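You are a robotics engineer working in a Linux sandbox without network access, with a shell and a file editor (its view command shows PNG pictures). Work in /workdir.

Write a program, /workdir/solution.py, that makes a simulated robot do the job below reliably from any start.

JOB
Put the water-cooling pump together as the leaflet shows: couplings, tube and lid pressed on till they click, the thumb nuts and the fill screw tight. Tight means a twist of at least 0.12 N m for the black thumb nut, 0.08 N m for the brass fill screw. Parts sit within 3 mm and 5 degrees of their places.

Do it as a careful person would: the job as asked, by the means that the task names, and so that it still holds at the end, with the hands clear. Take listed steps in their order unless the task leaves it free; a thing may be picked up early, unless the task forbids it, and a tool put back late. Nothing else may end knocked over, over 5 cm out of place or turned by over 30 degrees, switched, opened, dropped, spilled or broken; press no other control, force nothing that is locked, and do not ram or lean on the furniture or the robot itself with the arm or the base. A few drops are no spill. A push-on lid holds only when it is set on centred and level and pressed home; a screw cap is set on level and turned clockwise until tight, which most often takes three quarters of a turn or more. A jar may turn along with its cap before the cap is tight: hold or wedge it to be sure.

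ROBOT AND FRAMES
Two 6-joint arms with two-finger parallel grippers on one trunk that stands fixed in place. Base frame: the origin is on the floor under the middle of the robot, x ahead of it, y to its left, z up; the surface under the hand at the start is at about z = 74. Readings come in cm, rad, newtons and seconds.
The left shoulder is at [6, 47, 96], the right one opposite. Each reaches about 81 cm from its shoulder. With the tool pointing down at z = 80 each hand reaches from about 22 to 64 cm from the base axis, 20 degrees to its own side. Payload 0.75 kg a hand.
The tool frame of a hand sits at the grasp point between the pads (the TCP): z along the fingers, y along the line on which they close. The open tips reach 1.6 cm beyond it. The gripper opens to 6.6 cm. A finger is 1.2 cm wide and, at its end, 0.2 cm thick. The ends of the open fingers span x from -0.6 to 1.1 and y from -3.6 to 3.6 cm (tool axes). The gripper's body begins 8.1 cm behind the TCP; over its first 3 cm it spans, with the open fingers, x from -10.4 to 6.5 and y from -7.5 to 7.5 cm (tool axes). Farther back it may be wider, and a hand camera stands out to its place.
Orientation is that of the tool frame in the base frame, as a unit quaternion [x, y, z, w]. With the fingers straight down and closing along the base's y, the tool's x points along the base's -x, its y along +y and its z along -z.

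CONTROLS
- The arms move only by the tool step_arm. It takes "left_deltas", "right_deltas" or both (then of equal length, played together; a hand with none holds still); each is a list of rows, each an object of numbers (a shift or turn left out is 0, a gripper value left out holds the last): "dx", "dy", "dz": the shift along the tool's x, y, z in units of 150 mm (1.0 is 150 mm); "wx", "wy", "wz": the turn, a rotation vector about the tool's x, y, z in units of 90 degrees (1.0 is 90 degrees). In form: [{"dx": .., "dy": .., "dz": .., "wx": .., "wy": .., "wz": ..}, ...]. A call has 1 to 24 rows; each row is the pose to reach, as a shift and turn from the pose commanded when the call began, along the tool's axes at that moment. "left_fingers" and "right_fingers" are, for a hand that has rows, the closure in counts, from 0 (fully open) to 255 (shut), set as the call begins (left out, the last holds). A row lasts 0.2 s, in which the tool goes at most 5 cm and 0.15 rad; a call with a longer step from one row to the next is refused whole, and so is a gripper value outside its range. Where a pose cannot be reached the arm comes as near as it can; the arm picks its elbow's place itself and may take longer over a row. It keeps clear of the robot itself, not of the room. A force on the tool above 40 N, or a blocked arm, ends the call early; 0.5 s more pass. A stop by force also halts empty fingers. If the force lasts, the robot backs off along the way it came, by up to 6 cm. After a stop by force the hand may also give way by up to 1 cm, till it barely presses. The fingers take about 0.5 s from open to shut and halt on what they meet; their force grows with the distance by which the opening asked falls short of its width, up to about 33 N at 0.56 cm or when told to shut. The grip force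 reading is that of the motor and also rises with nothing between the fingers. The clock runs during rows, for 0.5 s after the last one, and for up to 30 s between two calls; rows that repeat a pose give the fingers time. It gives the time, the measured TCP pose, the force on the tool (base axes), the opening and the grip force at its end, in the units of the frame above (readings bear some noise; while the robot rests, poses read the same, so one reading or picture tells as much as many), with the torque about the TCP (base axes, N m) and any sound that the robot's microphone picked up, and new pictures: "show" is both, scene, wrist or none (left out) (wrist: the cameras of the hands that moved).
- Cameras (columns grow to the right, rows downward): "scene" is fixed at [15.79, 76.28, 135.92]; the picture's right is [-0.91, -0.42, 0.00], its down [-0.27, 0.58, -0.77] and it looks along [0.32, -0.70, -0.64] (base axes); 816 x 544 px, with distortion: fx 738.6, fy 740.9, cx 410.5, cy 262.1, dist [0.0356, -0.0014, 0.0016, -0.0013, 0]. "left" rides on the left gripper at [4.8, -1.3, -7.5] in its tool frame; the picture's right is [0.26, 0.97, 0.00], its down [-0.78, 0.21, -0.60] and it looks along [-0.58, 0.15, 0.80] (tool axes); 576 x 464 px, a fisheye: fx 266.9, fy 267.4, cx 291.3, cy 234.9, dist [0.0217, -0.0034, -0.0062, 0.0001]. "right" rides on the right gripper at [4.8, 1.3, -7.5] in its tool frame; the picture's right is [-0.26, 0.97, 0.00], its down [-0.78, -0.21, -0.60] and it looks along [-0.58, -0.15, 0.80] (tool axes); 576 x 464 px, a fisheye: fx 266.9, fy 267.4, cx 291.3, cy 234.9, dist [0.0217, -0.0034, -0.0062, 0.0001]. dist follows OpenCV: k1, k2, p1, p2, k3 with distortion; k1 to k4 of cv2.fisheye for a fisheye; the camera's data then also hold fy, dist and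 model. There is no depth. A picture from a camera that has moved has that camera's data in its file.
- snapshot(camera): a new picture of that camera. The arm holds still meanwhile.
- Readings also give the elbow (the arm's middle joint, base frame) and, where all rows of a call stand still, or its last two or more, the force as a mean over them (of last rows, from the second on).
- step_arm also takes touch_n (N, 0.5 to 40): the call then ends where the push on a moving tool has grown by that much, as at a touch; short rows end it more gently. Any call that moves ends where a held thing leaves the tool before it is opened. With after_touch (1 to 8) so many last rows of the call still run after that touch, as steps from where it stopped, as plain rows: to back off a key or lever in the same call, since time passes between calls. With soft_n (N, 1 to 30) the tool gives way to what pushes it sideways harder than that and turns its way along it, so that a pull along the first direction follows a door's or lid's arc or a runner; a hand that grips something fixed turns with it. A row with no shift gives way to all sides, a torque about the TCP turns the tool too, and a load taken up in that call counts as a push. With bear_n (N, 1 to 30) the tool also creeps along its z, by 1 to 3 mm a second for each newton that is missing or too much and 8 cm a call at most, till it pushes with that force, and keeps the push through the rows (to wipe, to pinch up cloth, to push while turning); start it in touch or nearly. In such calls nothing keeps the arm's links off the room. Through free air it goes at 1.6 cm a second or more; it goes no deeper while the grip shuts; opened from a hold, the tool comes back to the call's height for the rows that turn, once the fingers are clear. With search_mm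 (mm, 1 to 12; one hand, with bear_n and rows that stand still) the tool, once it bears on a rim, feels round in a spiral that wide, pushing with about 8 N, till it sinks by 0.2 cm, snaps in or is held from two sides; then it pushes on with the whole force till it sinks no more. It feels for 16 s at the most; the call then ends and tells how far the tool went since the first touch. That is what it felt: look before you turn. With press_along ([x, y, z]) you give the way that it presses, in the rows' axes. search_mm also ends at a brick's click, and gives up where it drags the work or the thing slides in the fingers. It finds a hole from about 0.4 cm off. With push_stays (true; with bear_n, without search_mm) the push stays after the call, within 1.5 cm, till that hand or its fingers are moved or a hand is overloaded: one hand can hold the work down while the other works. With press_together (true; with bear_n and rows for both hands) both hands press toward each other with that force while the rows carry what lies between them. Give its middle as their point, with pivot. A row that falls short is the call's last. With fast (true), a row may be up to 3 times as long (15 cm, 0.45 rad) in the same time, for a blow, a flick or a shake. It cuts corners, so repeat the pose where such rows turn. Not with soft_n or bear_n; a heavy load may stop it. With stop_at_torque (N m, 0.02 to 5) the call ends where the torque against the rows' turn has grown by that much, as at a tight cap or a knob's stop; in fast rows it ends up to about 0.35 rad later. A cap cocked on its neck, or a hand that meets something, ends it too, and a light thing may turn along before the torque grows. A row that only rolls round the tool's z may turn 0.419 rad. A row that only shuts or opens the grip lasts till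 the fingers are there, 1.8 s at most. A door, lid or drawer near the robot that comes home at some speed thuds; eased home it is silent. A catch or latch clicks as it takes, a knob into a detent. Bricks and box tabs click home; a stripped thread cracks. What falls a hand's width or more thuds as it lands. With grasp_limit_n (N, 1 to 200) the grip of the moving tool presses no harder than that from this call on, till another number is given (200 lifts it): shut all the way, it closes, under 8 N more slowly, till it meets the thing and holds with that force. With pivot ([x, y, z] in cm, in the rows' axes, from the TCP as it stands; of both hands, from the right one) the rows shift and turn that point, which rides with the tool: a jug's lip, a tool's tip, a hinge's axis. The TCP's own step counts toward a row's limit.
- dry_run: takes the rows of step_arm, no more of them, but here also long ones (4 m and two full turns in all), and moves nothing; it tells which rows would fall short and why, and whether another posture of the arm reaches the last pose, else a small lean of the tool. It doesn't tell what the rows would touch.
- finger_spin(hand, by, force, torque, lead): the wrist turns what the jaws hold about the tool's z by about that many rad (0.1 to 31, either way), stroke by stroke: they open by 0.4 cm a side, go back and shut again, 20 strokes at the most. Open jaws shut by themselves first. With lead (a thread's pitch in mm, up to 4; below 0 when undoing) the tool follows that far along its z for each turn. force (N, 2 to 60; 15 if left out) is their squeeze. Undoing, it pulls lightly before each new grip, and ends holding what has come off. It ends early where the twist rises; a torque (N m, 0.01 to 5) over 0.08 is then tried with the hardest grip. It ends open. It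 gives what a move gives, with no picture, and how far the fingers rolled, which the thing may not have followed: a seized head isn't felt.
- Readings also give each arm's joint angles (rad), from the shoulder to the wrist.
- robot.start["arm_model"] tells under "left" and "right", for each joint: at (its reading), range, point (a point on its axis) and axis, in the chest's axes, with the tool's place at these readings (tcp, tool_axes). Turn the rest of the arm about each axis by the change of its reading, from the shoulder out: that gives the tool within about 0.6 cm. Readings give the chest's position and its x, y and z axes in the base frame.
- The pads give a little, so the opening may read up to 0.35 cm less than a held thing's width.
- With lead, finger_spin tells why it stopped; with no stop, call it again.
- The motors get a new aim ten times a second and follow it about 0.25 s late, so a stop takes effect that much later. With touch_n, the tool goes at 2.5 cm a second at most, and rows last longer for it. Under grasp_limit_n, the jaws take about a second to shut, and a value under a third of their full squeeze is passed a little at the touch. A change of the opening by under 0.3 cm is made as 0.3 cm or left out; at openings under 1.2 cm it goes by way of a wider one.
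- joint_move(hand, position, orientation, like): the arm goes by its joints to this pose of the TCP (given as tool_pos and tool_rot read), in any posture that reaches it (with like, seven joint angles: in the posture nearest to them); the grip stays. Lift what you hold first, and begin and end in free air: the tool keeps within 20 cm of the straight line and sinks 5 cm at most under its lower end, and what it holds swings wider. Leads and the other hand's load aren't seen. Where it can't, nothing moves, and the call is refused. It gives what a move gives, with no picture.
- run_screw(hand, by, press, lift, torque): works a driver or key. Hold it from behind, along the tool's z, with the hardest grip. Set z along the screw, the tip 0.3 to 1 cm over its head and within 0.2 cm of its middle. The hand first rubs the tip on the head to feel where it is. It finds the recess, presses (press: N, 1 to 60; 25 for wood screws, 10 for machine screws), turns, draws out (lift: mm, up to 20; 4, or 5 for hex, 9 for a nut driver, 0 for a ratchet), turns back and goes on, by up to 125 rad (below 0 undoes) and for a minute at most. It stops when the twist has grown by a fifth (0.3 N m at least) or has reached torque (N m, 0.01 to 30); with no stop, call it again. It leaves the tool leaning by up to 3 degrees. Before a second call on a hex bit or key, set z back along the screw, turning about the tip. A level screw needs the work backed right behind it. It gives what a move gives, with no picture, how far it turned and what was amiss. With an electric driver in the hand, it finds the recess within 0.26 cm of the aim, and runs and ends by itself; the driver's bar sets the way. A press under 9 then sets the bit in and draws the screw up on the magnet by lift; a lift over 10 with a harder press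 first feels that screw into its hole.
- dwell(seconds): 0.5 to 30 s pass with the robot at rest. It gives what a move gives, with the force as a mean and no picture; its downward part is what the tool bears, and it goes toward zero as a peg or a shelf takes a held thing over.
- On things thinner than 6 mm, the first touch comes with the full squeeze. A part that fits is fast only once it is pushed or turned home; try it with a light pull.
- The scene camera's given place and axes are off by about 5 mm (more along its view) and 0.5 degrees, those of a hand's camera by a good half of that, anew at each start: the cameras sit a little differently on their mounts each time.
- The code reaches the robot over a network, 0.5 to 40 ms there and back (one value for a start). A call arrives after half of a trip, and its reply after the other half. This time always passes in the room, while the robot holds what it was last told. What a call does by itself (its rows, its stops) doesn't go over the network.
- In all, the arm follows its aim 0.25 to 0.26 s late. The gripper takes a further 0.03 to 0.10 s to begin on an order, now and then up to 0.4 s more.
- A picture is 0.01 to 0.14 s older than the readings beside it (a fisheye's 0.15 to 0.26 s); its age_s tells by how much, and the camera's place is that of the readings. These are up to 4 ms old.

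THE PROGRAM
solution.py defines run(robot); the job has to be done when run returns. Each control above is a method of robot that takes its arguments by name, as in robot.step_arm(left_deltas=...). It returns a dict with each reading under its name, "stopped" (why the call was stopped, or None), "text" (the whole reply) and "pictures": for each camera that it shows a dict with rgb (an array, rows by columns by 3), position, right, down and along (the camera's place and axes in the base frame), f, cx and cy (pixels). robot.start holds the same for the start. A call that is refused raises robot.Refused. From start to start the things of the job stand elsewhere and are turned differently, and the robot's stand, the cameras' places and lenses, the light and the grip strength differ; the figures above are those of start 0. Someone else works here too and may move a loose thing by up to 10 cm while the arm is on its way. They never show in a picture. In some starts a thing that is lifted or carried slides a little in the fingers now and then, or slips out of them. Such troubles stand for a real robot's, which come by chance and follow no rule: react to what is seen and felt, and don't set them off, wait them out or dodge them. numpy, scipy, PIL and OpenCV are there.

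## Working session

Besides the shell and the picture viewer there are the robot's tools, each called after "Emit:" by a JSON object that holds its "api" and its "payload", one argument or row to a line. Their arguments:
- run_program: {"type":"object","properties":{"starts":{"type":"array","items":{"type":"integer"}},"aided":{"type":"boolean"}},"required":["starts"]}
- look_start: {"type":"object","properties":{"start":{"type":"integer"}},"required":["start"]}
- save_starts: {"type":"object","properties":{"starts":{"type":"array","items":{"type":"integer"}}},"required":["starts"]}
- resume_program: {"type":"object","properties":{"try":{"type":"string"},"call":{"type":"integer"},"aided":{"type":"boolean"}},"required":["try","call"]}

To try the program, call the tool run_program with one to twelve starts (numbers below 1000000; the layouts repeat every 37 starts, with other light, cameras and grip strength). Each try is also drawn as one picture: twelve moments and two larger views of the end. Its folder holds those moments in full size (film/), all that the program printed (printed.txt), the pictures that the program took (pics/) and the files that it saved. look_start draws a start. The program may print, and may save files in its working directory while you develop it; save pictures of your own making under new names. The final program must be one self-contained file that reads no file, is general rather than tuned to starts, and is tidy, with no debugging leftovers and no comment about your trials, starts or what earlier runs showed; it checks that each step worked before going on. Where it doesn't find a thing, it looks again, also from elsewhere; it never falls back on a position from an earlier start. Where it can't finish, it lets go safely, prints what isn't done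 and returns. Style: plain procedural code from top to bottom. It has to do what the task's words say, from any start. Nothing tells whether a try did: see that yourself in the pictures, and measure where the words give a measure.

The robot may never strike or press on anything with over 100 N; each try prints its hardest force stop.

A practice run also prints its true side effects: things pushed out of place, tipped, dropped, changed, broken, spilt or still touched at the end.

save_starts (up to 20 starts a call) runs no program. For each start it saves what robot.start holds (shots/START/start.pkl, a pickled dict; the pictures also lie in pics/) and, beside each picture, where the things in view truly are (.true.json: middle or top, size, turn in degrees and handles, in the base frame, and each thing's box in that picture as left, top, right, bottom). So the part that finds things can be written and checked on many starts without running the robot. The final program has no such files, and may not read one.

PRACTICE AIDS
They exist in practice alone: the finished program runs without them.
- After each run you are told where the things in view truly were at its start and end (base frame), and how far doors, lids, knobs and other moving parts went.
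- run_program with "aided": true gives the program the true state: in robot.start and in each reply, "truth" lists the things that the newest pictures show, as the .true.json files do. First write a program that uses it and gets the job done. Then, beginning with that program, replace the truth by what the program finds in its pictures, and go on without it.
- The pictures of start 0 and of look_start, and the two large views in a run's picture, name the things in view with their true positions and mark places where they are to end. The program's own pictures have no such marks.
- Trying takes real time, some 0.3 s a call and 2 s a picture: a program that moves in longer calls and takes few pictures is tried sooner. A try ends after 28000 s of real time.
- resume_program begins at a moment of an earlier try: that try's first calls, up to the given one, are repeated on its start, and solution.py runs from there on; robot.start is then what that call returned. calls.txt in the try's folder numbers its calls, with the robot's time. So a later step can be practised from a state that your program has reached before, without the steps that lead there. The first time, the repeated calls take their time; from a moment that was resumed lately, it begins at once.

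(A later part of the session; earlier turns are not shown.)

```bash
cd /workdir && cat src/a_geom.py src/b_models.py
```

```text
import contextlib
import functools
import itertools
import re
import time

import cv2
import numpy as np
from scipy.spatial.transform import Rotation

cv2.setNumThreads(1)

X, Y, Z = np.eye(3)
DEG = np.pi / 180


# ---------------------------------------------------------------- geometry

def norm(v):
    return float(np.linalg.norm(v))


def unit(v):
    return v / (np.linalg.norm(v, axis=-1, keepdims=True) + 1e-12)


def rot(w):
    return cv2.Rodrigues(np.asarray(w, float))[0]


def rotvec(R):
    return Rotation.from_matrix(R).as_rotvec()


def frame(p=(0, 0, 0), R=None):
    T = np.eye(4)
    T[:3, 3] = p
    if R is not None:
        T[:3, :3] = R
    return T


def inv(T):
    return frame(-T[:3, :3].T @ T[:3, 3], T[:3, :3].T)


def at(T, points):
    return np.asarray(points, float) @ T[:3, :3].T + T[:3, 3]


def shifted(T, d):
    return frame(T[:3, 3] + d, T[:3, :3])


def twisted(T, twist, centre):
    """T turned by twist[3:] about centre, then shifted by twist[:3]."""
    R = rot(twist[3:])
    return frame(centre + twist[:3] + R @ (T[:3, 3] - centre), R @ T[:3, :3])


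def gap(A, B):
    """Shift and turn that lead from pose A to pose B."""
    return np.r_[B[:3, 3] - A[:3, 3], rotvec(B[:3, :3] @ A[:3, :3].T)]


def align(a, b):
    """The smallest rotation that turns direction a into b."""
    axis = np.cross(a, b)
    if norm(axis) < 1e-9 and a @ b < 0:
        return rot(unit(np.cross(a, X if abs(a[0]) < 0.9 else Y)) * np.pi)
    return rot(unit(axis) * np.arctan2(norm(axis), a @ b))


def heading(v):
    return float(np.arctan2(v[1], v[0]))


def way(angle):
    return np.array([np.cos(angle), np.sin(angle), 0.0])


def wrap(angle):
    return (angle + np.pi) % (2 * np.pi) - np.pi


def angle_between(a, b):
    return float(np.arctan2(norm(np.cross(a, b)), a @ b))


# ---------------------------------------------------------------- the parts (cm, z up, foot at z = 0)

MAT, BESIDE_MAT = np.array([[100.0, 140, 117], [169, 157, 134]])
# Colour facing up, colour facing sideways, and how much of the brightness is mere reflection.
LOOKS = {
    "black": (52, 53, 55, 22, 29, 25, 0),
    "hole": (32, 33, 33, 28, 31, 30, 0),
    "pit": (88, 89, 87, 88, 89, 87, 0),
    "white": (203, 204, 201, 125, 137, 128, 0),
    "steel": (175, 175, 175, 100, 140, 117, 0.5),
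    "bright": (175, 175, 175, 45, 45, 45, 0),
    "chrome": (160, 161, 160, 105, 130, 115, 1),
    "brass": (175, 140, 58, 80, 86, 31, 0.6),
    "orange": (202, 129, 64, 100, 60, 19, 0),
    "brown": (79, 43, 14, 79, 43, 14, 0),
    "red": (158, 58, 54, 106, 38, 37, 0),
    "blue": (62, 104, 173, 30, 58, 95, 0),
    "mesh": (66, 88, 88, 58, 79, 80, 0),
    "clear": (126, 148, 146, 110, 138, 128, 0.3),
    "pink": (168, 120, 131, 95, 60, 67, 0),
}


def box(length, width, z0, z1, look):
    half = np.array([length / 2, width / 2, 0])
    return {"low": -half + z0 * Z, "high": half + z1 * Z, "look": look}


def drum(diameter, z0, z1, look, xy=(0, 0), bore=0.0):
    return {"r": diameter / 2, "bore": bore / 2, "z": (z0, z1), "xy": np.array(xy, float), "look": look}


def spot(diameter, z, look, xy=(0, 0)):
    return drum(diameter, z, z, look, xy)


STUDS = [(6.1, 1.9), (-6.1, -1.9), (6.1, -1.9), (-6.1, 1.9)]
PORTS = [(3.0, 1.5), (3.0, -1.5)]
WELL = (-1.8, 0.0)
SHAPES = {
    "body": [box(15.92, 8.7, 0.52, 0.53, "steel"), box(14, 5.6, 0.53, 4.05, "black"),
             drum(4.13, 4.05, 4.48, "bright", WELL, 3.53)] + [drum(0.45, 4.05, 6.9, "chrome", xy) for xy in STUDS],
    "top": [box(14, 5.6, 0, 2.19, "white"), drum(3.77, 2.19, 3.2, "white", WELL), spot(1.67, 3.201, "pit", WELL),
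            drum(3.9, 2.39, 2.67, "red", WELL)] + [spot(0.62, 2.191, "hole", xy) for xy in STUDS]
           + [spot(1.08, 2.191, "pit", xy) for xy in PORTS],
    "impeller": [drum(2.79, 0, 1.35, "black"), drum(3.43, 1.35, 2.33, "orange"), spot(1.14, 2.331, "brown")],
    "ring": [drum(4.93, 0, 0.37, "red", bore=4.18)],
    "nut": [drum(1.56, 0, 1.39, "black")],
    "coupling": [drum(0.92, 0, 0.81, "chrome"), drum(1.71, 0.81, 2.07, "chrome"), drum(1.01, 2.07, 3.5, "chrome"),
                 spot(0.73, 3.501, "hole")],
    "strainer": [drum(1.6, 0, 1.26, "blue"), drum(1.55, 1.26, 5.0, "mesh"), drum(1.6, 5.0, 5.52, "blue")],
    "tube": [drum(4.86, 0, 1.23, "black", bore=4.03), drum(4.6, 1.23, 9.02, "clear", bore=4.3)],
    "lid": [drum(3.7, 0, 0.82, "black", bore=1.31), drum(4.9, 0.82, 2.08, "black", bore=1.31)],
    "screw": [drum(1.15, 0, 0.8, "brass"), drum(2.12, 0.8, 2.0, "brass")],
    "seal holder": [box(6.8, 6.8, 0, 0.4, "pink"), box(1.6, 6.8, 0.4, 1.28, "pink"), drum(1.6, 1.28, 1.8, "pink")],
    "fitting holder": [box(19, 4, 0, 0.36, "pink")] + [
        drum(outer, 0.36, 1.31, "pink", (x, 0), inner)
        for x, outer, inner in ((-7.27, 1.92, 1.05), (-2.42, 1.92, 1.09), (2.43, 2.54, 1.72), (7.27, 2.13, 1.29))],
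}

# The finger on the tool's +y side, with y counted from its pad.
FINGER_LINES = [((0.835, 0, 1.6), (-0.13, 0, 1.6), 8, 0.12, 0.85),
                ((-0.13, 0, 1.6), (-2.396, 0.61, -4.8), 16, 0.03, 0.7),
                ((0.835, 0.23, 1.6), (1.828, 2.21, -3.2), 16, 0.03, 0.7)]
FINGER_BODIES = [[(0.835, 0, 1.6), (-0.13, 0, 1.6), (0.835, 0.23, 1.6), (-0.13, 0.23, 1.6), (1.9, 0.5, -3.4),
                  (1.9, 2.25, -3.3), (-2.36, 0.61, -4.8), (-2.36, 2.6, -4.8)],
                 [(x, y, z) for y in (0.6, 2.6) for x, z in ((1.9, -3.4), (2.65, -4.0), (2.85, -4.8), (1, -5))],
                 [(x, y, z) for y in (0.6, 3.0) for x, z in ((2.4, -5.2), (2.4, -7.5), (-2.3, -7.5), (-2.3, -4.8))]]

# Per joint: the sag under gravity, the lag from friction, errors too small to correct (rad), and N cm per rad.
SAG = np.array([0, 7.5, -4.5, 0, 3, 0]) / 1000
FRICTION = np.array([5.5, 12, 8.5, 4, 4, 4.5]) / 1000
SLACK = np.array([0.8, 1.2, 1.8, 2, 2, 4]) / 1000
STIFFNESS = np.array([60, 265, 227, 10, 37, 10]) * 100.0
```

```bash
cd /workdir && cat src/c_vision.py src/d_arm.py
```

```text
# ---------------------------------------------------------------- pictures

OPPONENT = np.array([[0.33, 0.34, 0.33], [1.2, -1.2, 0.0], [-0.6, -0.6, 1.2]], np.float32)


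def hues(rgb):
    """Brightness, and the logarithms of red and of blue against green."""
    level = np.log(rgb.astype(np.float32) + 8)
    return rgb[..., 1], level[..., 0] - level[..., 1], level[..., 2] - level[..., 1]


def balance(rgb):
    """The gains that give the green mat its usual colour, or None where too little of it shows."""
    coarse = rgb[:385:3, ::3]
    light, red, blue = hues(coarse)
    green = (red + blue < -0.33) & (np.abs(red - blue + 0.15) < 0.4) & (light > 70)
    return MAT / np.median(coarse[green], 0) if green.sum() > 600 else None


def prepare(shot, gain):
    """A camera's reply with its pose, its balanced colours and their gradients."""
    pic = {key: shot[key] for key in ("f", "fy", "cx", "cy", "dist")}
    axes = np.array([shot["right"], shot["down"], shot["along"]]).T
    pic["T"] = frame(shot["position"], Rotation.from_matrix(axes).as_matrix())
    raw = cv2.GaussianBlur(shot["rgb"][:390].astype(np.float32), (0, 0), 0.8)
    smooth = raw * gain.astype(np.float32)
    glare = np.clip((raw.min(2, keepdims=True) - 200) / 30, 0, 1) * (raw.max(2, keepdims=True) > 248)
    smooth += glare * (smooth.max(2, keepdims=True) - smooth)
    pic["rgb"] = np.clip(smooth, 0, 255).astype(np.uint8)
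    colour = smooth @ OPPONENT.T
    colour[..., 1:] = cv2.GaussianBlur(colour[..., 1:], (0, 0), 0.7)
    pic["dx"] = cv2.Sobel(colour, cv2.CV_32F, 1, 0, scale=8).astype(np.int16)
    pic["dy"] = cv2.Sobel(colour, cv2.CV_32F, 0, 1, scale=8).astype(np.int16)
    rows, cols = np.indices(raw.shape[:2])
    radius = np.hypot(cols - pic["cx"], rows - pic["cy"])
    lit = radius < np.percentile(radius[cv2.GaussianBlur(raw.max(2), (0, 0), 2) > 9], 99.5) - 6
    lit[:3] = lit[385:] = lit[:, :3] = lit[:, -3:] = False
    pic["free"] = lit.astype(np.uint8)
    return pic


def fisheye(k, angle):
    """How much the lens stretches an angle from its axis."""
    t = angle * angle
    return 1 + t * (k[0] + t * (k[1] + t * (k[2] + t * k[3])))


def project(pic, points):
    v = (np.asarray(points, float) - pic["T"][:3, 3]) @ pic["T"][:3, :3]
    r = np.hypot(v[..., 0], v[..., 1]) + 1e-9
    angle = np.minimum(np.arctan2(r, v[..., 2]), 1.45)
    return v[..., :2] * (angle * fisheye(pic["dist"], angle) / r)[..., None] * [pic["f"], pic["fy"]] + [pic["cx"], pic["cy"]]


def rays(pic, pixels):
    """Unit directions, in the base frame, of these pixels."""
    xy = (np.asarray(pixels, float) - [pic["cx"], pic["cy"]]) / [pic["f"], pic["fy"]]
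    angle = r = np.linalg.norm(xy, axis=-1, keepdims=True) + 1e-9
    for _ in range(5):
        angle = r / fisheye(pic["dist"], angle)
    return np.concatenate([xy / r * np.sin(angle), np.cos(angle)], -1) @ pic["T"][:3, :3].T


def on_level(pic, pixels, z):
    d, eye = rays(pic, pixels), pic["T"][:3, 3]
    return eye + d * ((z - eye[2]) / np.minimum(d[..., 2:], -0.02))


def sample(image, pixels, mode=cv2.INTER_LINEAR):
    grid = np.asarray(pixels, np.float32)
    grid = grid.reshape(-1, grid.shape[-2] if grid.ndim > 2 else 1, 2)
    out = cv2.remap(image, grid, None, mode, borderValue=0)
    return out.reshape(np.shape(pixels)[:-1] + image.shape[2:])


def is_free(pic, pixels):
    return sample(pic["free"], pixels, cv2.INTER_NEAREST) > 0


# ---------------------------------------------------------------- models against pictures

def cast(shape, eye, d):
    """Distance, solid and outward normal where rays from eye first meet a shape (own axes)."""
    depth, which, normal = np.full(len(d), np.inf), np.full(len(d), -1), np.zeros((len(d), 3))
    d = np.where(np.abs(d) < 1e-9, 1e-9, d)
    flat = d[:, 0] ** 2 + d[:, 1] ** 2

    def keep(t, ok, index, normal_of):
        hit = np.flatnonzero(ok & (t < depth) & (t > 0))
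        if len(hit):
            depth[hit], which[hit], normal[hit] = t[hit], index, normal_of(hit)

    for i, s in enumerate(shape):
        if "low" in s:
            a, b = (s["low"] - eye) / d, (s["high"] - eye) / d
            near = np.minimum(a, b)
            t, side = near.max(1), near.argmax(1)
            keep(t, t < np.maximum(a, b).min(1), i, lambda h: -np.eye(3)[side[h]] * np.sign(d[h]))
            continue
        o = eye[:2] - s["xy"]
        z0, z1 = s["z"]
        along = d[:, :2] @ o
        for radius, sign in ((s["r"], -1), (s["bore"], 1)):
            if radius and z1 > z0:
                disc = along ** 2 - flat * (o @ o - radius ** 2)
                t = (-along + sign * np.sqrt(np.maximum(disc, 0))) / flat
                z = eye[2] + t * d[:, 2]
                keep(t, (disc > 0) & (z >= z0) & (z <= z1), i,
                     lambda h: np.c_[-sign * (o + t[h, None] * d[h, :2]) / radius, np.zeros(len(h))])
        if eye[2] > z1 or eye[2] < z0:
            up = eye[2] > z1
            t = ((z1 if up else z0) - eye[2]) / d[:, 2]
            r2 = o @ o + 2 * t * along + t * t * flat
            keep(t, (r2 <= s["r"] ** 2) & (r2 >= s["bore"] ** 2), i, lambda h: Z if up else -Z)
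    return depth, which, normal


def outline(shape, eye, step):
    """Points and tangents along every rim, corner and silhouette line of a shape."""
    points, tangents = [], []

    def line(a, b):
        n = int(np.clip(norm(b - a) / step, 2, 40))
        points.append(a + np.outer((np.arange(n) + 0.5) / n, b - a))
        tangents.append(np.tile(unit(b - a), (n, 1)))

    for s in shape:
        if "low" in s:
            ends = np.array([s["low"], s["high"]])
            for axis in range(3):
                for i, j in ((0, 0), (0, 1), (1, 0), (1, 1)):
                    a = ends[0].copy()
                    a[(axis + 1) % 3], a[(axis + 2) % 3] = ends[i, (axis + 1) % 3], ends[j, (axis + 2) % 3]
                    b = a.copy()
                    b[axis] = ends[1, axis]
                    line(a, b)
            continue
        z0, z1 = s["z"]
        for radius in (s["r"], s["bore"]):
            for z in {z0, z1} if radius else ():
                n = int(np.clip(2 * np.pi * radius / step, 10, 90))
                t = np.arange(n) * 2 * np.pi / n
                c, n_sin = np.cos(t), np.sin(t)
                points.append(np.c_[s["xy"][0] + radius * c, s["xy"][1] + radius * n_sin, np.full(n, z)])
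                tangents.append(np.c_[-n_sin, c, np.zeros(n)])
        o = eye[:2] - s["xy"]
        if norm(o) > s["r"] and z1 - z0 > 0.25:
            for sign in (-1, 1):
                xy = s["xy"] + s["r"] * way(heading(o) + sign * np.arccos(s["r"] / norm(o)))[:2]
                line(np.r_[xy, z0], np.r_[xy, z1])
    return np.vstack(points), np.vstack(tangents)


def paint(eye, d, things):
    """Distance, thing, expected colour and glossiness along rays through (shape, pose) things."""
    depth, owner = np.full(len(d), np.inf), np.full(len(d), -1)
    colour, gloss = np.tile(MAT, (len(d), 1)), np.zeros(len(d))
    if "mat" in STATE and len(d):
        colour[on_mat(eye + d * ((TABLE - eye[2]) / np.minimum(d[:, 2:], -0.02))) <= 0] = BESIDE_MAT
    for k, (shape, T) in enumerate(things):
        t, which, normal = cast(shape, at(inv(T), eye), d @ T[:3, :3])
        hit = np.flatnonzero(t < depth)
        looks = np.array([LOOKS[s["look"]] for s in shape])[which[hit]]
        up = np.clip(normal[hit] @ T[2, :3], 0, 1)[:, None]
        colour[hit] = looks[:, :3] * up + looks[:, 3:6] * (1 - up)
        depth[hit], owner[hit], gloss[hit] = t[hit], k, looks[:, 6]
    return depth, owner, colour, gloss


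def edges(pic, shape, T, others=(), spacing=3.0):
    """The model's edge points that this picture should show, with the colour step across each."""
    if callable(shape):
        return shape(pic, T)
    eye = pic["T"][:3, 3]
    local, tangent = outline(shape, at(inv(T), eye), spacing * norm(T[:3, 3] - eye) / pic["f"])
    points = at(T, local)
    pixels = project(pic, points)
    inside = is_free(pic, pixels)
    total = len(points)
    local, points, pixels, tangent = local[inside], points[inside], pixels[inside], tangent[inside]
    distance = np.linalg.norm(points - eye, axis=1)
    d = unit(points - eye)
    across = unit(np.cross(d, tangent @ T[:3, :3].T)) / pic["f"]
    probes = np.vstack([unit(d + k * across) for k in (0.05, -0.05, 1.2, -1.2)])
    depth, owner, colour, gloss = (v.reshape((4, len(d)) + v.shape[1:])
                                   for v in paint(eye, probes, [(shape, T), *others]))
    seen = ((owner[:2] == 0) & (np.abs(depth[:2] - distance) < 0.03 + 0.012 * distance)).any(0)
    seen &= depth[:2].min(0) > distance - 0.03 - 0.012 * distance
    step = (colour[2] - colour[3]) @ OPPONENT.T
    contrast = np.linalg.norm(step, axis=1)
    seen &= (contrast > 9) & (np.abs(colour[0] - colour[1]).sum(1) > 8)
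    normal = project(pic, eye + d + across) - pixels
    along = project(pic, points + 0.01 * tangent @ T[:3, :3].T) - pixels
    perp = unit(along[:, ::-1] * [1, -1])
    normal = perp * np.sign((perp * normal).sum(1, keepdims=True))
    found = {"local": local, "pixels": pixels, "normal": normal, "step": unit(step),
             "contrast": contrast, "gloss": np.maximum(gloss[2:].max(0), colour[2:].max((0, 2)) < 60)}
    found = {key: v[seen] for key, v in found.items()}
    found["inside"] = inside.sum() / total
    return found


def response(pic, e, pixels):
    """How well the gradient at pixels (edge point by candidate) agrees with each expected step."""
    dx, dy = sample(pic["dx"], pixels) / np.float32(64), sample(pic["dy"], pixels) / np.float32(64)
    nx, ny = e["normal"][:, 0, None, None], e["normal"][:, 1, None, None]
    g, sideways = dx * nx + dy * ny, dx * ny - dy * nx
    step, gloss = e["step"][:, None, :], e["gloss"][:, None]
    match = (g * step).sum(2)
    match += gloss * (np.abs(g[..., 0]) * np.maximum(np.abs(step[..., 0]), 0.5) - g[..., 0] * step[..., 0])
    return match - 0.5 * np.linalg.norm(sideways, axis=2)


def agreement(e, match):
    return np.clip(match / (1.0 + 0.035 * e["contrast"][:, None]), 0, 1)


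def slide(pic, shape, T, reach, others=()):
    """The best score of the model within reach pixels of T, and T swung about the camera to it."""
    e = edges(pic, shape, T, others, spacing=4.0)
    if len(e["local"]) < 10:
        return 0.0, T
    e = {key: v[::1 + len(e["local"]) // 160] for key, v in e.items() if key != "inside"}
    ticks = np.arange(-reach, reach + 0.1, 1.5)
    shifts = np.stack(np.meshgrid(ticks, ticks), -1).reshape(-1, 2)
    score = agreement(e, response(pic, e, e["pixels"][:, None] + shifts)).mean(0)
    best = np.argmax(score - 0.03 * (shifts ** 2).sum(1) / reach ** 2)
    middle = e["pixels"].mean(0)
    swing = align(rays(pic, middle), rays(pic, middle + shifts[best]))
    eye, centre = pic["T"][:3, 3], at(T, e["local"].mean(0))
    return float(score[best]), shifted(T, eye + swing @ (centre - eye) - centre)


def measure(pic, e, T, reach):
    """Offsets along each edge point's normal to the edge that the picture shows, with weights."""
    pixels = project(pic, at(T, e["local"]))
    ticks = np.arange(-reach - 0.5, reach + 0.51, 0.5)
    match = response(pic, e, pixels[:, None] + ticks[:, None] * e["normal"][:, None])
    peak = (match[:, 1:-1] >= match[:, :-2]) & (match[:, 1:-1] > match[:, 2:])
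    enough = 2.0 + 0.08 * e["contrast"][:, None]
    rank = np.where(peak, np.tanh(match[:, 1:-1] / enough), -1) * (1 - 0.35 * (ticks[1:-1] / reach) ** 2)
    k, i = np.arange(len(pixels)), rank.argmax(1) + 1
    a, b, c = match[k, i - 1], match[k, i], match[k, i + 1]
    offset = ticks[i] + 0.25 * np.clip((a - c) / np.minimum(a - 2 * b + c, -1e-6), -1, 1)
    weight = agreement(e, b[:, None])[:, 0] ** 2 * peak[k, i - 1]
    return pixels, offset, weight


def fit(pic, shape, T, prior, others=(), reaches=(6, 3, 2)):
    """Pose of a shape from its edges. prior: pose, centre and covariance of shift and turn.

    Returns the pose, a score from 0 to 1, the number of edge points and the pose's covariance.
    """
    T0, centre0, cov = prior
    middle = at(inv(T0), centre0)
    stiffness = np.linalg.inv(cov)
    H = stiffness
    for reach in reaches:
        e = edges(pic, shape, T, others)
        if len(e["local"]) < 10:
            return T, 0.0, 0, cov
        for _ in range(3):
            pixels, offset, weight = measure(pic, e, T, reach)
            points, centre = at(T, e["local"]), at(T, middle)
            slope = np.stack([((project(pic, points + 0.01 * a) - pixels) * e["normal"]).sum(1) / 0.01
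                              for a in (X, Y, Z)], 1)
            J = np.c_[slope, np.cross(points - centre, slope)]
            back = np.r_[centre0 - centre, rotvec(T0[:3, :3] @ T[:3, :3].T)]
            weight *= min(1.0, 60 / (weight.sum() + 1e-6)) / 0.6 ** 2
            twist = np.zeros(6)
            for scale in (0.7 * reach, 0.4 * reach, 0.3 * reach):
                w = weight / (1 + ((offset - J @ twist) / scale) ** 2) ** 2
                H = (J.T * w) @ J + stiffness
                twist = np.linalg.solve(H, (J.T * w) @ offset + stiffness @ back)
            T = twisted(T, twist, centre)
    _, offset, weight = measure(pic, e, T, 2)
    score = float(np.mean(np.sqrt(weight) * np.clip(1.75 - np.abs(offset), 0, 1)))
    return T, score, len(offset), np.linalg.inv(H)


def finger_edges(width):
    """The outline of both finger tips at this opening, as a model in the tool frame."""
    def model(pic, T):
        local, tangent, inner = [], [], []
        for side in (1, -1):
            mirror, out = np.array([1, side, 1]), np.array([0, width / 2, 0])
            for a, b, count, start, end in FINGER_LINES:
                a, b = (np.array(a) + out) * mirror, (np.array(b) + out) * mirror
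                local += list(a + np.outer(np.linspace(start, end, count), b - a))
                tangent += [unit(b - a)] * count
                inner += [(np.array([0, 0.5, -1]) + out) * mirror] * count
        local, n = np.array(local), len(local)
        pixels = project(pic, at(T, local))
        normal = unit((project(pic, at(T, local + 0.01 * np.array(tangent))) - pixels)[:, ::-1] * [1, -1])
        normal *= np.sign(((pixels - project(pic, at(T, inner))) * normal).sum(1, keepdims=True))
        return {"local": local, "pixels": pixels, "normal": normal, "step": np.tile(X, (n, 1)),
                "contrast": np.full(n, 80.0), "gloss": np.zeros(n), "inside": 1.0}
    return model


def hull_mask(pic, points, grow):
    """The pixels covered by the convex body with these corners."""
    points = np.asarray(points, float)
    k = np.linspace(0, 1, 6)[:, None, None, None]
    dense = (points[:, None] * k + points[None] * (1 - k)).reshape(-1, 3)
    mask = np.zeros(pic["free"].shape, np.uint8)
    hull = cv2.convexHull(np.round(project(pic, dense)).astype(np.int32))
    cv2.fillConvexPoly(mask, hull, 1)
    if grow:
        cv2.polylines(mask, [hull], True, 1, 2 * grow)
    return mask > 0


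def hide_fingers(pic, tool, width):
    for side in (1, -1):
        for piece, grow in zip(FINGER_BODIES, (3, 6, 6)):
            corners = (np.array(piece) + [0, width / 2, 0]) * [1, side, 1]
            pic["free"][hull_mask(pic, at(tool, corners), grow)] = 0


# ---------------------------------------------------------------- arm models

HANDS = ("left", "right")
JOINTS = [0, 1, 3, 4, 5, 6]
ARM = {}


def other(hand):
    return HANDS[1 - HANDS.index(hand)]


def spin(angle):
    c, s = np.cos(angle), np.sin(angle)
    return np.array([[c, -s, 0], [s, c, 0], [0, 0, 1]])


def nod(angle):
    c, s = np.cos(angle), np.sin(angle)
    return np.array([[c, 0, s], [0, 1, 0], [-s, 0, c]])


def pointing(yaw, pitch=0.0):
    """Fingers down with the camera looking along yaw; pitch lifts the fingertips that way."""
    return spin(yaw) @ nod(np.pi - pitch)


def read_arm_model(start, hand):
    model = start["arm_model"][hand]
    points = np.array(model["point"])[JOINTS] + start["chest position"]
    upper, sign = points[2] - points[1], np.sign(model["axis"][0][2])
    signs = np.array([sign, 1, 1, sign, 1, sign])
    ARM[hand] = {
        "shoulder": points[1], "signs": signs, "range": np.sort(np.array(model["range"])[JOINTS] * signs[:, None]),
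        "links": (norm(upper), norm(points[4] - points[2]),
                  norm(np.array(model["tcp"]) + start["chest position"] - points[4])),
        "crank": angle_between(upper, Z) * np.sign(upper @ way(sign * model["at"][0])) - model["at"][1],
        "zero": np.zeros(6), "held": None, "gain": np.ones(3)}


def forward(hand, q):
    arm = ARM[hand]
    base = spin(q[0])
    forearm = base @ nod(q[1] + q[2])
    R = forearm @ spin(q[3]) @ nod(q[4]) @ spin(q[5])
    upper = base @ nod(q[1] + arm["crank"])[:, 2]
    return frame(arm["shoulder"] + np.array([upper, forearm[:, 2], R[:, 2]]).T @ arm["links"], R)


def backward(hand, T):
    """Joint angles for a tool pose, elbow up and wrist bent down; stretched where it is too far."""
    arm = ARM[hand]
    a, b, c = arm["links"]
    wrist = T[:3, 3] - c * T[:3, 2] - arm["shoulder"]
    span = norm(wrist)
    bend = np.arccos(np.clip((span ** 2 - a * a - b * b) / (2 * a * b), -1, 1))
    upper = np.arccos(wrist[2] / span) - np.arctan2(b * np.sin(bend), a + b * np.cos(bend))
    R = (spin(heading(wrist)) @ nod(upper + bend)).T @ T[:3, :3]
    return np.array([heading(wrist), upper - arm["crank"], bend + arm["crank"], np.arctan2(R[1, 2], R[0, 2]),
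                     np.arccos(np.clip(R[2, 2], -1, 1)), np.arctan2(R[2, 1], -R[2, 0])])


def jacobian(hand, q):
    T = forward(hand, q)
    return np.array([gap(T, forward(hand, q + 1e-4 * e)) / 1e-4 for e in np.eye(6)]).T


def joints_for(hand, T, margin=0.03):
    """The motor angles that truly put the tool at T, or None where that is out of reach."""
    true = backward(hand, T)
    q = true - ARM[hand]["zero"]
    low, high = ARM[hand]["range"].T
    within = (q > low + margin).all() and (q < high - margin).all()
    return q if within and 0.4 < q[2] < 2.7 and true[2] > 0.25 and q[4] > 0.15 and abs(q[3]) < 2 else None


def tool(hand):
    """Where the tool truly is, by the last reading."""
    return forward(hand, ARM[hand]["q"] + ARM[hand]["zero"])


def radial(hand, p):
    return heading(p - ARM[hand]["shoulder"])


def stretch(hand, p):
    return norm((p - ARM[hand]["shoulder"])[:2])


def adjust(sightings, poses, hands):
    """Finds the motors' zero errors, the cameras' mounts and the poses of things on the table.

    A sighting is (hand, motor angles, key of the thing, its pose in the camera's frame, information).
    """
    keys = sorted({s[2] for s in sightings})
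    start = {h: 12 * i for i, h in enumerate(hands)}
    start.update({k: 12 * len(hands) + 3 * i for i, k in enumerate(keys)})
    x = np.zeros(12 * len(hands) + 3 * len(keys))
    spread = np.r_[[0.03, 0.012, 0.012, 0.04, 0.04, 0.04, 0.025, 0.02, 0.035, 0.004, 0.004, 0.004] * len(hands),
                   [5, 5, 0.5] * len(keys)]
    for h in hands:
        x[start[h]:start[h] + 6] = ARM[h]["zero"]

    def mount(h, v):
        return twisted(ARM[h]["seen mount"], v, np.zeros(3))

    def thing(k, v):
        return twisted(poses[k], np.r_[v[:2], 0, 0, 0, v[2]], poses[k][:3, 3])

    def miss(s, v):
        camera = forward(s[0], s[1] + v[:6]) @ mount(s[0], v[6:12])
        return gap(s[3], inv(camera) @ thing(s[2], v[12:]))

    for robust in (30, 10, 4, 3, 3):
        H, g = np.diag(spread ** -2.0), -x / spread ** 2
        for s in sightings:
            index = np.r_[start[s[0]] + np.arange(12), start[s[2]] + np.arange(3)]
            r = miss(s, x[index])
            J = np.array([miss(s, x[index] + 1e-5 * e) - r for e in np.eye(15)]).T / 1e-5
            W = s[4] / (1 + r @ s[4] @ r / robust ** 2)
            H[np.ix_(index, index)] += J.T @ W @ J
            g[index] -= J.T @ W @ r
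        x += np.linalg.solve(H, g)
    for h in hands:
        ARM[h]["zero"] = x[start[h]:start[h] + 6]
        ARM[h]["mount"] = mount(h, x[start[h] + 6:start[h] + 12])
    return {k: thing(k, x[start[k]:start[k] + 3]) for k in keys}


def sighting(pic, key, T, cov):
    """What a fit tells about a thing's pose, in the frame of the camera."""
    turn = np.kron(np.eye(2), pic["T"][:3, :3].T)
    seen = inv(pic["T"]) @ T
    wobble = np.vstack([np.cross(np.eye(3), seen[:3, 3]).T, np.eye(3)]) * 0.002
    cov = turn @ cov @ turn.T + wobble @ wobble.T + np.diag([0.03, 0.03, 0.03, 0.002, 0.002, 0.002]) ** 2
    return pic["hand"], pic["q"], key, seen, np.linalg.inv(cov)
```

```bash
cd /workdir && cat src/e_move.py src/f_see.py src/h_afind.py
```

```text
# ---------------------------------------------------------------- moving the arms

STATE = {"clicks": 0}


class Mishap(Exception):
    """A step did not go as planned."""


def read(reply):
    for hand in HANDS:
        if hand + "_tool_pos" in reply:
            arm = ARM[hand]
            turn = Rotation.from_quat(reply[hand + "_tool_rot"]).as_matrix()
            arm["q"] = backward(hand, frame(reply[hand + "_tool_pos"], turn))
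            arm["width"] = reply[hand + "_gripper_width"]
            arm["force"] = np.array(reply[hand + "_wrist_force"])
            if arm["held"]:
                THINGS[arm["held"]] = tool(hand) @ arm["grip"]


def call(control, **args):
    try:
        reply = getattr(STATE["robot"], control)(**args)
    except STATE["robot"].Refused as refusal:
        raise Mishap("the robot refused a call: %s" % refusal) from None
    read(reply)
    STATE["clicks"] += bool(re.search(r"heard:.*(snap|click)", reply["text"]))
    return reply


def row(base, T):
    d = inv(base) @ T
    values = np.r_[d[:3, 3] / 15, rotvec(d[:3, :3]) / (90 * DEG)]
    return dict(zip(("dx", "dy", "dz", "wx", "wy", "wz"), map(float, values)))


def play(hand, aims, **options):
    """Sends a list of motor aims as rows. Returns the last reply."""
    arm, last, poses = ARM[hand], forward(hand, ARM[hand]["aim"]), []
    for aim in aims:
        T = forward(hand, aim)
        step = gap(last, T)
        parts = int(max(norm(step[:3]) / 4.5, norm(step[3:]) / 0.14)) + 1
        poses += [twisted(last, step * (k + 1) / parts, last[:3, 3]) for k in range(parts)]
        last = T
    show = options.pop("show", "none")
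    for first in range(0, len(poses), 24):
        base, chunk = forward(hand, arm["aim"]), poses[first:first + 24]
        reply = call("step_arm", **{hand + "_deltas": [row(base, T) for T in chunk]},
                     show=show if first + 24 >= len(poses) else "none", **options)
        arm["aim"] = backward(hand, chunk[-1])
        short = re.search(r"short by ([\d.]+) cm", reply["text"])
        if short and float(short[1]) < 1.5 and not reply["stopped"]:
            arm["aim"] = arm["q"] - SAG
        elif short or reply["stopped"]:
            arm["aim"] = arm["q"].copy()
            raise Mishap(reply["stopped"] or "a pose is out of reach")
    return reply


def between(hand, A, B, share, arc):
    """A pose on the way from A to B: on the straight line, or on the arc that the joints make."""
    T = forward(hand, (1 - share) * backward(hand, A) + share * backward(hand, B))
    return T if arc else frame((1 - share) * A[:3, 3] + share * B[:3, 3], T[:3, :3])


def move(hand, T, pace=3.0, free=True, arc=False, **options):
    """Takes the tool to T, aiming each joint beyond its goal by what friction holds back."""
    arm, start = ARM[hand], tool(hand)
    turn = np.abs(backward(hand, T) - backward(hand, start)).max()
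    length = max(norm(gap(start, T)[:3]) / pace, turn / (0.05 * pace), 0.1)
    times = np.linspace(0, 1, int(np.ceil(length * 1.4 + 0.8)) + 1)[1:]
    settled, side, aims = arm["q"].copy(), np.zeros(6), []
    for s in 0.6 * np.sin(times * np.pi / 2) + 0.4 * times * (2 - times):
        q = backward(hand, between(hand, start, T, s, arc)) - arm["zero"]
        moves = np.abs(q - settled) > SLACK
        side, settled = np.where(moves, np.sign(q - settled), side), np.where(moves, q, settled)
        aims.append(q - SAG + side * FRICTION)
    reply = play(hand, aims + [aims[-1], q - SAG if free else aims[-1]], **options)
    if free:
        arm["aim"] += np.clip(arm["q"] - q, -0.02, 0.02) * np.where(side, 0.5, 0.2)
    return reply


def pressing(hand, T, force):
    """The motor aims with which the tool, stopped at T, pushes straight down with this force."""
    q = backward(hand, T)
    extra = -force * jacobian(hand, q)[2] / STIFFNESS
    return q - ARM[hand]["zero"] - SAG + extra + np.sign(extra) * FRICTION * [0, 1, 1, 0, 0, 0]

# ---------------------------------------------------------------- the things on the table

TABLE = 74.0
THINGS = {}
MOUNTED = {}
LAST_SEEN = {}


def kind(name):
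    return name.rstrip("0123456789 ")


def raised(shape, offset):
    return [{**s, "low": s["low"] + offset, "high": s["high"] + offset} if "low" in s else
            {**s, "xy": s["xy"] + offset[:2], "z": (s["z"][0] + offset[2], s["z"][1] + offset[2])} for s in shape]


def shape_of(name):
    """A thing's solids; the body's include every part that is mounted on it."""
    parts = MOUNTED.items() if name == "body" else ()
    return SHAPES[kind(name)] + [s for part, seat in parts for s in raised(SHAPES[kind(part)], seat)]


def bounds(shape):
    """Middle and radius of a ball around a shape."""
    low = np.min([s["low"] if "low" in s else np.r_[s["xy"] - s["r"], s["z"][0]] for s in shape], 0)
    high = np.max([s["high"] if "low" in s else np.r_[s["xy"] + s["r"], s["z"][1]] for s in shape], 0)
    return (low + high) / 2, norm(high - low) / 2


def middle(name, T=None):
    return at(THINGS[name] if T is None else T, bounds(shape_of(name))[0])


def forget(name):
    LAST_SEEN[name] = THINGS.pop(name)
    for arm in ARM.values():
        if arm["held"] == name:
            arm["held"] = None


def around(T, centre, sideways, height, tilt, turn):
    return T, centre, np.diag([sideways, sideways, height, tilt, tilt, turn]) ** 2


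def neighbours(pic, name, T):
    """The other things that overlap this one in the picture."""
    eye, near = pic["T"][:3, 3], []

    def cone(thing, pose):
        ray = middle(thing, pose) - eye
        return ray, np.arcsin(min(1.0, bounds(shape_of(thing))[1] / norm(ray)))

    ray, size = cone(name, T)
    for thing, pose in THINGS.items():
        other_ray, other_size = cone(thing, pose)
        if thing != name and angle_between(ray, other_ray) < size + other_size:
            near.append((shape_of(thing), pose))
    return near


def develop(hand, shot):
    gain = balance(shot["rgb"])
    if gain is not None:
        ARM[hand]["gain"] = gain
    return prepare(shot, ARM[hand]["gain"])


def look(hand):
    """A picture from the hand's camera, placed by the calibrated arm, with the fingers blanked."""
    arm = ARM[hand]
    time.sleep(0.5)  # a picture is older than the readings beside it, so the arm has to be at rest
    pic = develop(hand, call("snapshot", camera=hand)["pictures"][hand])
    pic.update(hand=hand, q=arm["q"], T=tool(hand) @ arm["mount"])
    hide_fingers(pic, tool(hand), arm["width"])
    return pic


def in_view(hand, T, points):
    """Which points the hand's camera would see, past the open fingers, with the tool at T."""
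    camera = {**ARM[hand]["camera"], "T": T @ ARM[hand]["mount"]}
    return is_free(camera, project(camera, points))


def find_mount(hand, shot):
    """Where the camera sits on the hand, from the open fingertips in its picture."""
    pic, T, model = develop(hand, shot), forward(hand, ARM[hand]["q"]), finger_edges(ARM[hand]["width"])
    prior = around(T, pic["T"][:3, 3], 0.25, 0.25, 0.005, 0.005)
    T, score, _, _ = fit(pic, model, slide(pic, model, T, 20)[1], prior, reaches=(8, 4, 2))
    hide_fingers(pic, T, ARM[hand]["width"])
    pic["free"] = cv2.erode(pic["free"], np.ones((21, 21), np.uint8))
    ARM[hand]["camera"] = {key: pic[key] for key in ("f", "fy", "cx", "cy", "dist", "free")}
    coarse = np.indices(pic["free"].shape)[::-1, ::2, ::2].transpose(1, 2, 0) + 0.5
    ARM[hand]["camera"]["rays"] = rays({**pic, "T": frame()}, coarse)
    return score, inv(T) @ pic["T"]


def refit(pic, name, T, spread, reach=0):
    """Pose, score, edge count and covariance of a thing that is about at T."""
    shape, near = shape_of(name), neighbours(pic, name, T)
    prior = around(T, middle(name, T), *spread)
    if reach:
        T = slide(pic, shape, T, reach, near)[1]
    return fit(pic, shape, T, prior, near)

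# ---------------------------------------------------------------- finding things

# The colour that marks a thing, the heights on its axis where that shows, its least and greatest area (cm2).
MARKS = {
    "body": ("black", (2.8,), 35, 170), "top": ("white", (1.8,), 30, 130),
    "fitting holder": ("pink", (0.4,), 30, 110), "seal holder": ("pink", (0.7,), 15, 75),
    "lid": ("black", (1.3,), 7, 34), "impeller": ("yellow", (1.9,), 2, 16), "screw": ("yellow", (1.2,), 1, 8),
    "strainer": ("blue", (0.6, 2.8, 5.3), 0.5, 12), "ring": ("red", (0.2,), 1.5, 14), "nut": ("black", (0.7,), 1, 5.5),
    "tube": ("black", (0.6,), 2, 26), "coupling": ("grey", (1.6,), 0.3, 8),
}
SHOWS_AS = {"black": set(LOOKS), "grey": set(LOOKS), "white": set(LOOKS) - {"black"}, "pink": {"pink"}, "red": {"red"},
            "yellow": {"orange", "brown", "brass"}, "blue": {"blue", "mesh"}}
LANDMARKS = ("body", "top", "fitting holder", "seal holder", "lid", "impeller")
# Poses of the left hand that show the table (x, y, z, yaw, pitch); the right hand's are their mirror images.
SURVEY = [(28, 16, 89, -30, -15), (30, 24, 100, 0, 5), (32, 32, 90, 60, -10), (38, 40, 91, -20, 10),
          (38, 34, 89, -120, -15), (46, 34, 93, -90, 0), (50, 26, 89, -50, -15), (44, 10, 89, -150, -15),
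          (40, 10, 92, 0, 15), (49, 10, 89, 60, -15)]
CONVINCING = {**dict.fromkeys(MARKS, 0.68), "tube": 0.52, "coupling": 0.5}
LEAFLET = [box(0.3, 44, 0, 30.6, "white")]
CELLS = np.stack(np.meshgrid(np.arange(10, 90, 0.5), np.arange(-60, 60, 0.5), TABLE), -1)[:, :, 0]


def colour_mask(pic, colour):
    light, red, blue = hues(pic["rgb"])
    neutral = (np.abs(red) < 0.2) & (np.abs(blue) < 0.12)
    mask = {"green": (np.abs(red + 0.32) < 0.1) & (np.abs(blue + 0.17) < 0.08) & (light > 75),
            "black": (pic["rgb"].max(2) < np.where(red + blue < -0.38, 36, 80)) & (red < 0.25) & (np.abs(blue) < 0.4),
            "white": neutral & (light > 140), "grey": neutral & (light > 85),
            "pink": (red > 0.15) & (blue > -0.12), "red": (red > 0.6) & (blue > -0.25),
            "yellow": blue < -0.4, "blue": (blue > 0.22) & (red < -0.25)}[colour]
    return mask.astype(np.uint8) & pic["free"]


def covered(pic, things):
    """The pixels in which these (shape, pose) things show."""
    grid, eye = ARM[pic["hand"]]["camera"]["rays"], pic["T"][:3, 3]
    d = grid.reshape(-1, 3) @ pic["T"][:3, :3].T
    hit = np.zeros(len(d), np.uint8)
    for shape, T in things:
        centre, radius = bounds(shape)
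        ray = at(T, centre) - eye
        near = np.flatnonzero(d @ ray > np.sqrt(ray @ ray - radius ** 2) if norm(ray) > radius else hit == 0)
        hit[near[cast(shape, at(inv(T), eye), d[near] @ T[:3, :3])[0] < np.inf]] = 1
    return cv2.resize(cv2.dilate(hit.reshape(grid.shape[:2]), np.ones((3, 3))), pic["free"].shape[::-1]) > 0


def blobs(pic, colour, anywhere):
    """The pixel lists of the patches of a colour that no known thing accounts for."""
    mask = cv2.morphologyEx(colour_mask(pic, colour), cv2.MORPH_CLOSE, np.ones((3, 3)))
    known = [([s for s in shape_of(name) if s["look"] in SHOWS_AS[colour]], T) for name, T in THINGS.items()]
    mask[covered(pic, [thing for thing in known if thing[0]] + list(OBSTACLES.values()))] = 0
    _, labels, stats, _ = cv2.connectedComponentsWithStats(mask)
    green = colour_mask(pic, "green")
    for i in np.flatnonzero(stats[1:, cv2.CC_STAT_AREA] > 15) + 1:
        patch = (labels == i).astype(np.uint8)
        rim = (cv2.dilate(patch, np.ones((15, 15))) - patch) & pic["free"]
        if anywhere or (rim & green).sum() > 0.2 * rim.sum():
            yield np.argwhere(patch)[:, ::-1]


def orientations(name, stances, axis):
    """The ways in which a thing may rest whose patch is longest along this heading."""
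    turns = [spin(axis + yaw) for yaw in YAWS]
    upright = {"body": [turns[i] for i in (0, 1, 11, 12, 13, 23)], "top": turns[::12], "fitting holder": turns[::12],
               "seal holder": turns[:12]}.get(name, turns[:1])
    lying = [] if name == "ring" else [R @ rot(90 * DEG * X) for R in turns]
    return [R for s in stances for R in {1: upright, 0: lying, -1: [R @ rot(np.pi * X) for R in upright]}[s]]


def guesses(pic, name, stances, spread, anywhere=False):
    """Score, pose and covariance of each patch of a picture that could be this thing."""
    colour, heights, least, most = MARKS[kind(name)]
    if name == "body" and "top" in MOUNTED:
        colour, heights, least, most = "white", (5.8,), 20, 170
    eye, found = pic["T"][:3, 3], []
    for pixels in blobs(pic, colour, anywhere):
        points = on_level(pic, pixels, TABLE + heights[0])
        centre, scatter = points.mean(0), np.cov(points[:, :2].T)
        reach = norm(centre - eye)
        beside = "mat" in STATE and on_mat(centre[None])[0] < -9
        if beside or not (least < len(pixels) * (reach / pic["f"]) ** 2 < most and reach < 46 and 12 < centre[0] < 78):
            continue
        tries = []
        for R, height in itertools.product(orientations(name, stances, heading(np.linalg.eigh(scatter)[1][:, 1])), heights):
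            P = resting(name, R, centre)
            mark = at(P, height * Z)
            P = shifted(P, on_level(pic, project(pic, centre), mark[2]) - mark)
            tries.append(slide(pic, shape_of(name), P, max(3, 0.5 * np.sqrt(scatter.trace()) * pic["f"] / reach)))
        for _, P in sorted(tries, key=lambda t: -t[0])[:3]:
            P, score, count, cov = refit(pic, name, resting(name, P[:3, :3], middle(name, P)), spread)
            if score > 0.5 and count > 14:
                found.append((score * count / (count + 5), P, cov))
    return sorted(found, key=lambda f: -f[0])


def shows(pic, name, T):
    """Whether most of a thing at T would be in the picture, and near enough."""
    points = at(T, thing_points(name)[::3, :3])
    return norm(middle(name, T) - pic["T"][:3, 3]) < 44 and is_free(pic, project(pic, points)).mean() > 0.6


def examine(pics, name, T):
    """How well all pictures bear out a thing at T, and the pose that they agree on."""
    views = [pic for pic in pics if shows(pic, name, T)]
    for reach in (4, 0):
        fits = [refit(pic, name, T, (0.25, 0.08, 0.005, 0.1), reach) for pic in views]
        fits = [f for f in fits if f[2] > 10]
        if not fits:
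            return 0.0, T
        weights = np.array([f[2] * f[1] ** 4 + 1e-9 for f in fits])
        twist = weights @ np.array([gap(T, f[0]) for f in fits]) / weights.sum()
        T = twisted(T, twist * [1, 1, 0, 0, 0, 1], T[:3, 3])
    counts = np.sqrt([f[2] for f in fits])
    return (counts @ [f[1] for f in fits] + 0.45 * 3) / (counts.sum() + 3), T


def identify(pics, names, stances, anywhere):
    """Enters things of one kind where the pictures show them best."""
    name, tried = names[0], []
    found = [g for pic in pics for g in guesses(pic, name, stances, (0.5, 0.08, 0.005, 0.15), anywhere)]
    for _, P, _ in sorted(found, key=lambda f: -f[0]):
        P = resting(name, P[:3, :3], middle(name, P))
        if len(tried) < 8 + 4 * len(names) and all(norm(gap(t[0], P) * [1, 1, 1, 2, 2, 2]) > 0.8 for t in tried):
            tried.append((P, *examine(pics, name, P)))
    for _, score, P in sorted(tried, key=lambda t: -t[1] - 0.04 * (stance(t[2]) == stances[0])):
        note("seen", name, score, middle(name, P), P[:3, 2])
        if names and score > CONVINCING[kind(name)] and room(scenery(), P, np.r_[middle(name, frame()), 0][None]) > 0.5:
            THINGS[names.pop(0)] = P


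def calibrate(pics):
    """Finds the large things, and from them the errors of both arms."""
    sightings, poses = [], {}
    for name in LANDMARKS:
        found = [(pic, *g) for pic in pics for g in guesses(pic, name, (1,), (2, 1, 0.06, 0.1))[:1] if g[0] > 0.65]
        groups = [[f for f in found if norm(gap(g[2], f[2]) * [1, 1, 0, 0, 0, 4]) < 5] for g in found]
        group = max(groups, key=lambda g: sum(f[1] ** 4 for f in g), default=[])
        note("landmark", name, len(found), len(group), [round(f[1], 2) for f in group])
        if group:
            P = max(group, key=lambda f: f[1])[2]
            poses[name] = frame(np.r_[P[:2, 3], TABLE], spin(heading(P[:3, 0])))
            sightings += [sighting(pic, name, T, cov) for pic, _, T, cov in group]
    for reach in (12, 5, None):
        THINGS.update(adjust(sightings, poses, HANDS))
        poses, sightings = dict(THINGS), []
        for pic in pics:
            arm = ARM[pic["hand"]]
            pic["T"] = forward(pic["hand"], pic["q"] + arm["zero"]) @ arm["mount"]
            for name in (name for name in poses if reach and shows(pic, name, poses[name])):
                T, score, count, cov = refit(pic, name, poses[name], (2, 1, 0.06, 0.08), reach)
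                if score > 0.7 and count > 25:
                    sightings.append(sighting(pic, name, T, cov))


def table_map(pics, colour):
    """For each cell of the table, the share of the pictures that show it in this colour."""
    hits, views = np.zeros(CELLS.shape[:2]), np.full(CELLS.shape[:2], 0.01)
    for pic in pics:
        pixels = project(pic, CELLS)
        seen = is_free(pic, pixels) & (np.linalg.norm(CELLS - pic["T"][:3, 3], axis=2) < 60)
        hits += seen * sample(colour_mask(pic, colour), pixels, cv2.INTER_NEAREST)
        views += seen
    return (hits / views).astype(np.float32)


def cell(image, points):
    return sample(image, np.clip((points[..., :2] - CELLS[0, 0, :2]) / 0.5, 0, np.array(image.shape[::-1]) - 1))


def on_mat(points):
    """How far these points are inside the mat's border."""
    return cell(STATE["mat"], points)


def map_table(pics):
    """Finds the border of the mat, and the leaflet that leans behind the work."""
    green, white = table_map(pics, "green"), table_map(pics, "white")
    _, labels, stats, _ = cv2.connectedComponentsWithStats(cv2.erode((green > 0.4).astype(np.uint8), np.ones((3, 3))))
    mat = np.argwhere(labels == 1 + stats[1:, cv2.CC_STAT_AREA].argmax())[:, ::-1]
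    inside = cv2.fillConvexPoly(np.zeros(green.shape, np.uint8), cv2.convexHull(mat.astype(np.int32)), 1)
    depth, beyond = (cv2.distanceTransform(mask, cv2.DIST_L2, 5) for mask in (inside, 1 - inside))
    STATE["mat"] = 0.5 * (depth - beyond + 1)
    feet, best = CELLS[40:-40, 70:150].reshape(-1, 3), (0.25, None)
    for yaw in np.arange(-30, 31, 1.5) * DEG:
        line = feet[:, None] + np.outer(np.arange(-20.5, 21), way(yaw + 90 * DEG))
        score = (cell(green, line - 0.8 * way(yaw)) * cell(white, line + 0.8 * way(yaw))).mean(1)
        best = max(best, (score.max(), frame(feet[score.argmax()], spin(yaw) @ nod(30 * DEG))), key=lambda b: b[0])
    note("leaflet", best[0], best[1] is not None and best[1][:3, 3])
    if best[1] is not None:
        OBSTACLES["leaflet"] = (LEAFLET, best[1])


def inventory(pics, thorough=True):
    """Enters every thing that is neither known nor mounted."""
    if "ring" not in THINGS and "ring" not in MOUNTED and "seal holder" in THINGS:
        score, P = examine(pics, "ring", shifted(THINGS["seal holder"], 1.33 * Z))
        if score > 0.68:
            THINGS["ring"] = P
    for anywhere, part in itertools.product((False, True)[:1 + thorough], MARKS):
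        names = [name for name in missing() if kind(name) == part]
        if names:
            lost = names[0] in LAST_SEEN
            usual = stance(LAST_SEEN[names[0]]) if lost else int(part not in ("tube", "coupling"))
            others = [s for s in (1, 0, -1) if s != usual and (anywhere or lost) and names[0] in SEATS]
            identify(pics, names, [usual] + others, anywhere)


def missing():
    return [name for name in ("body", "fitting holder", "seal holder", *SEATS) if name not in {**THINGS, **MOUNTED}]
```

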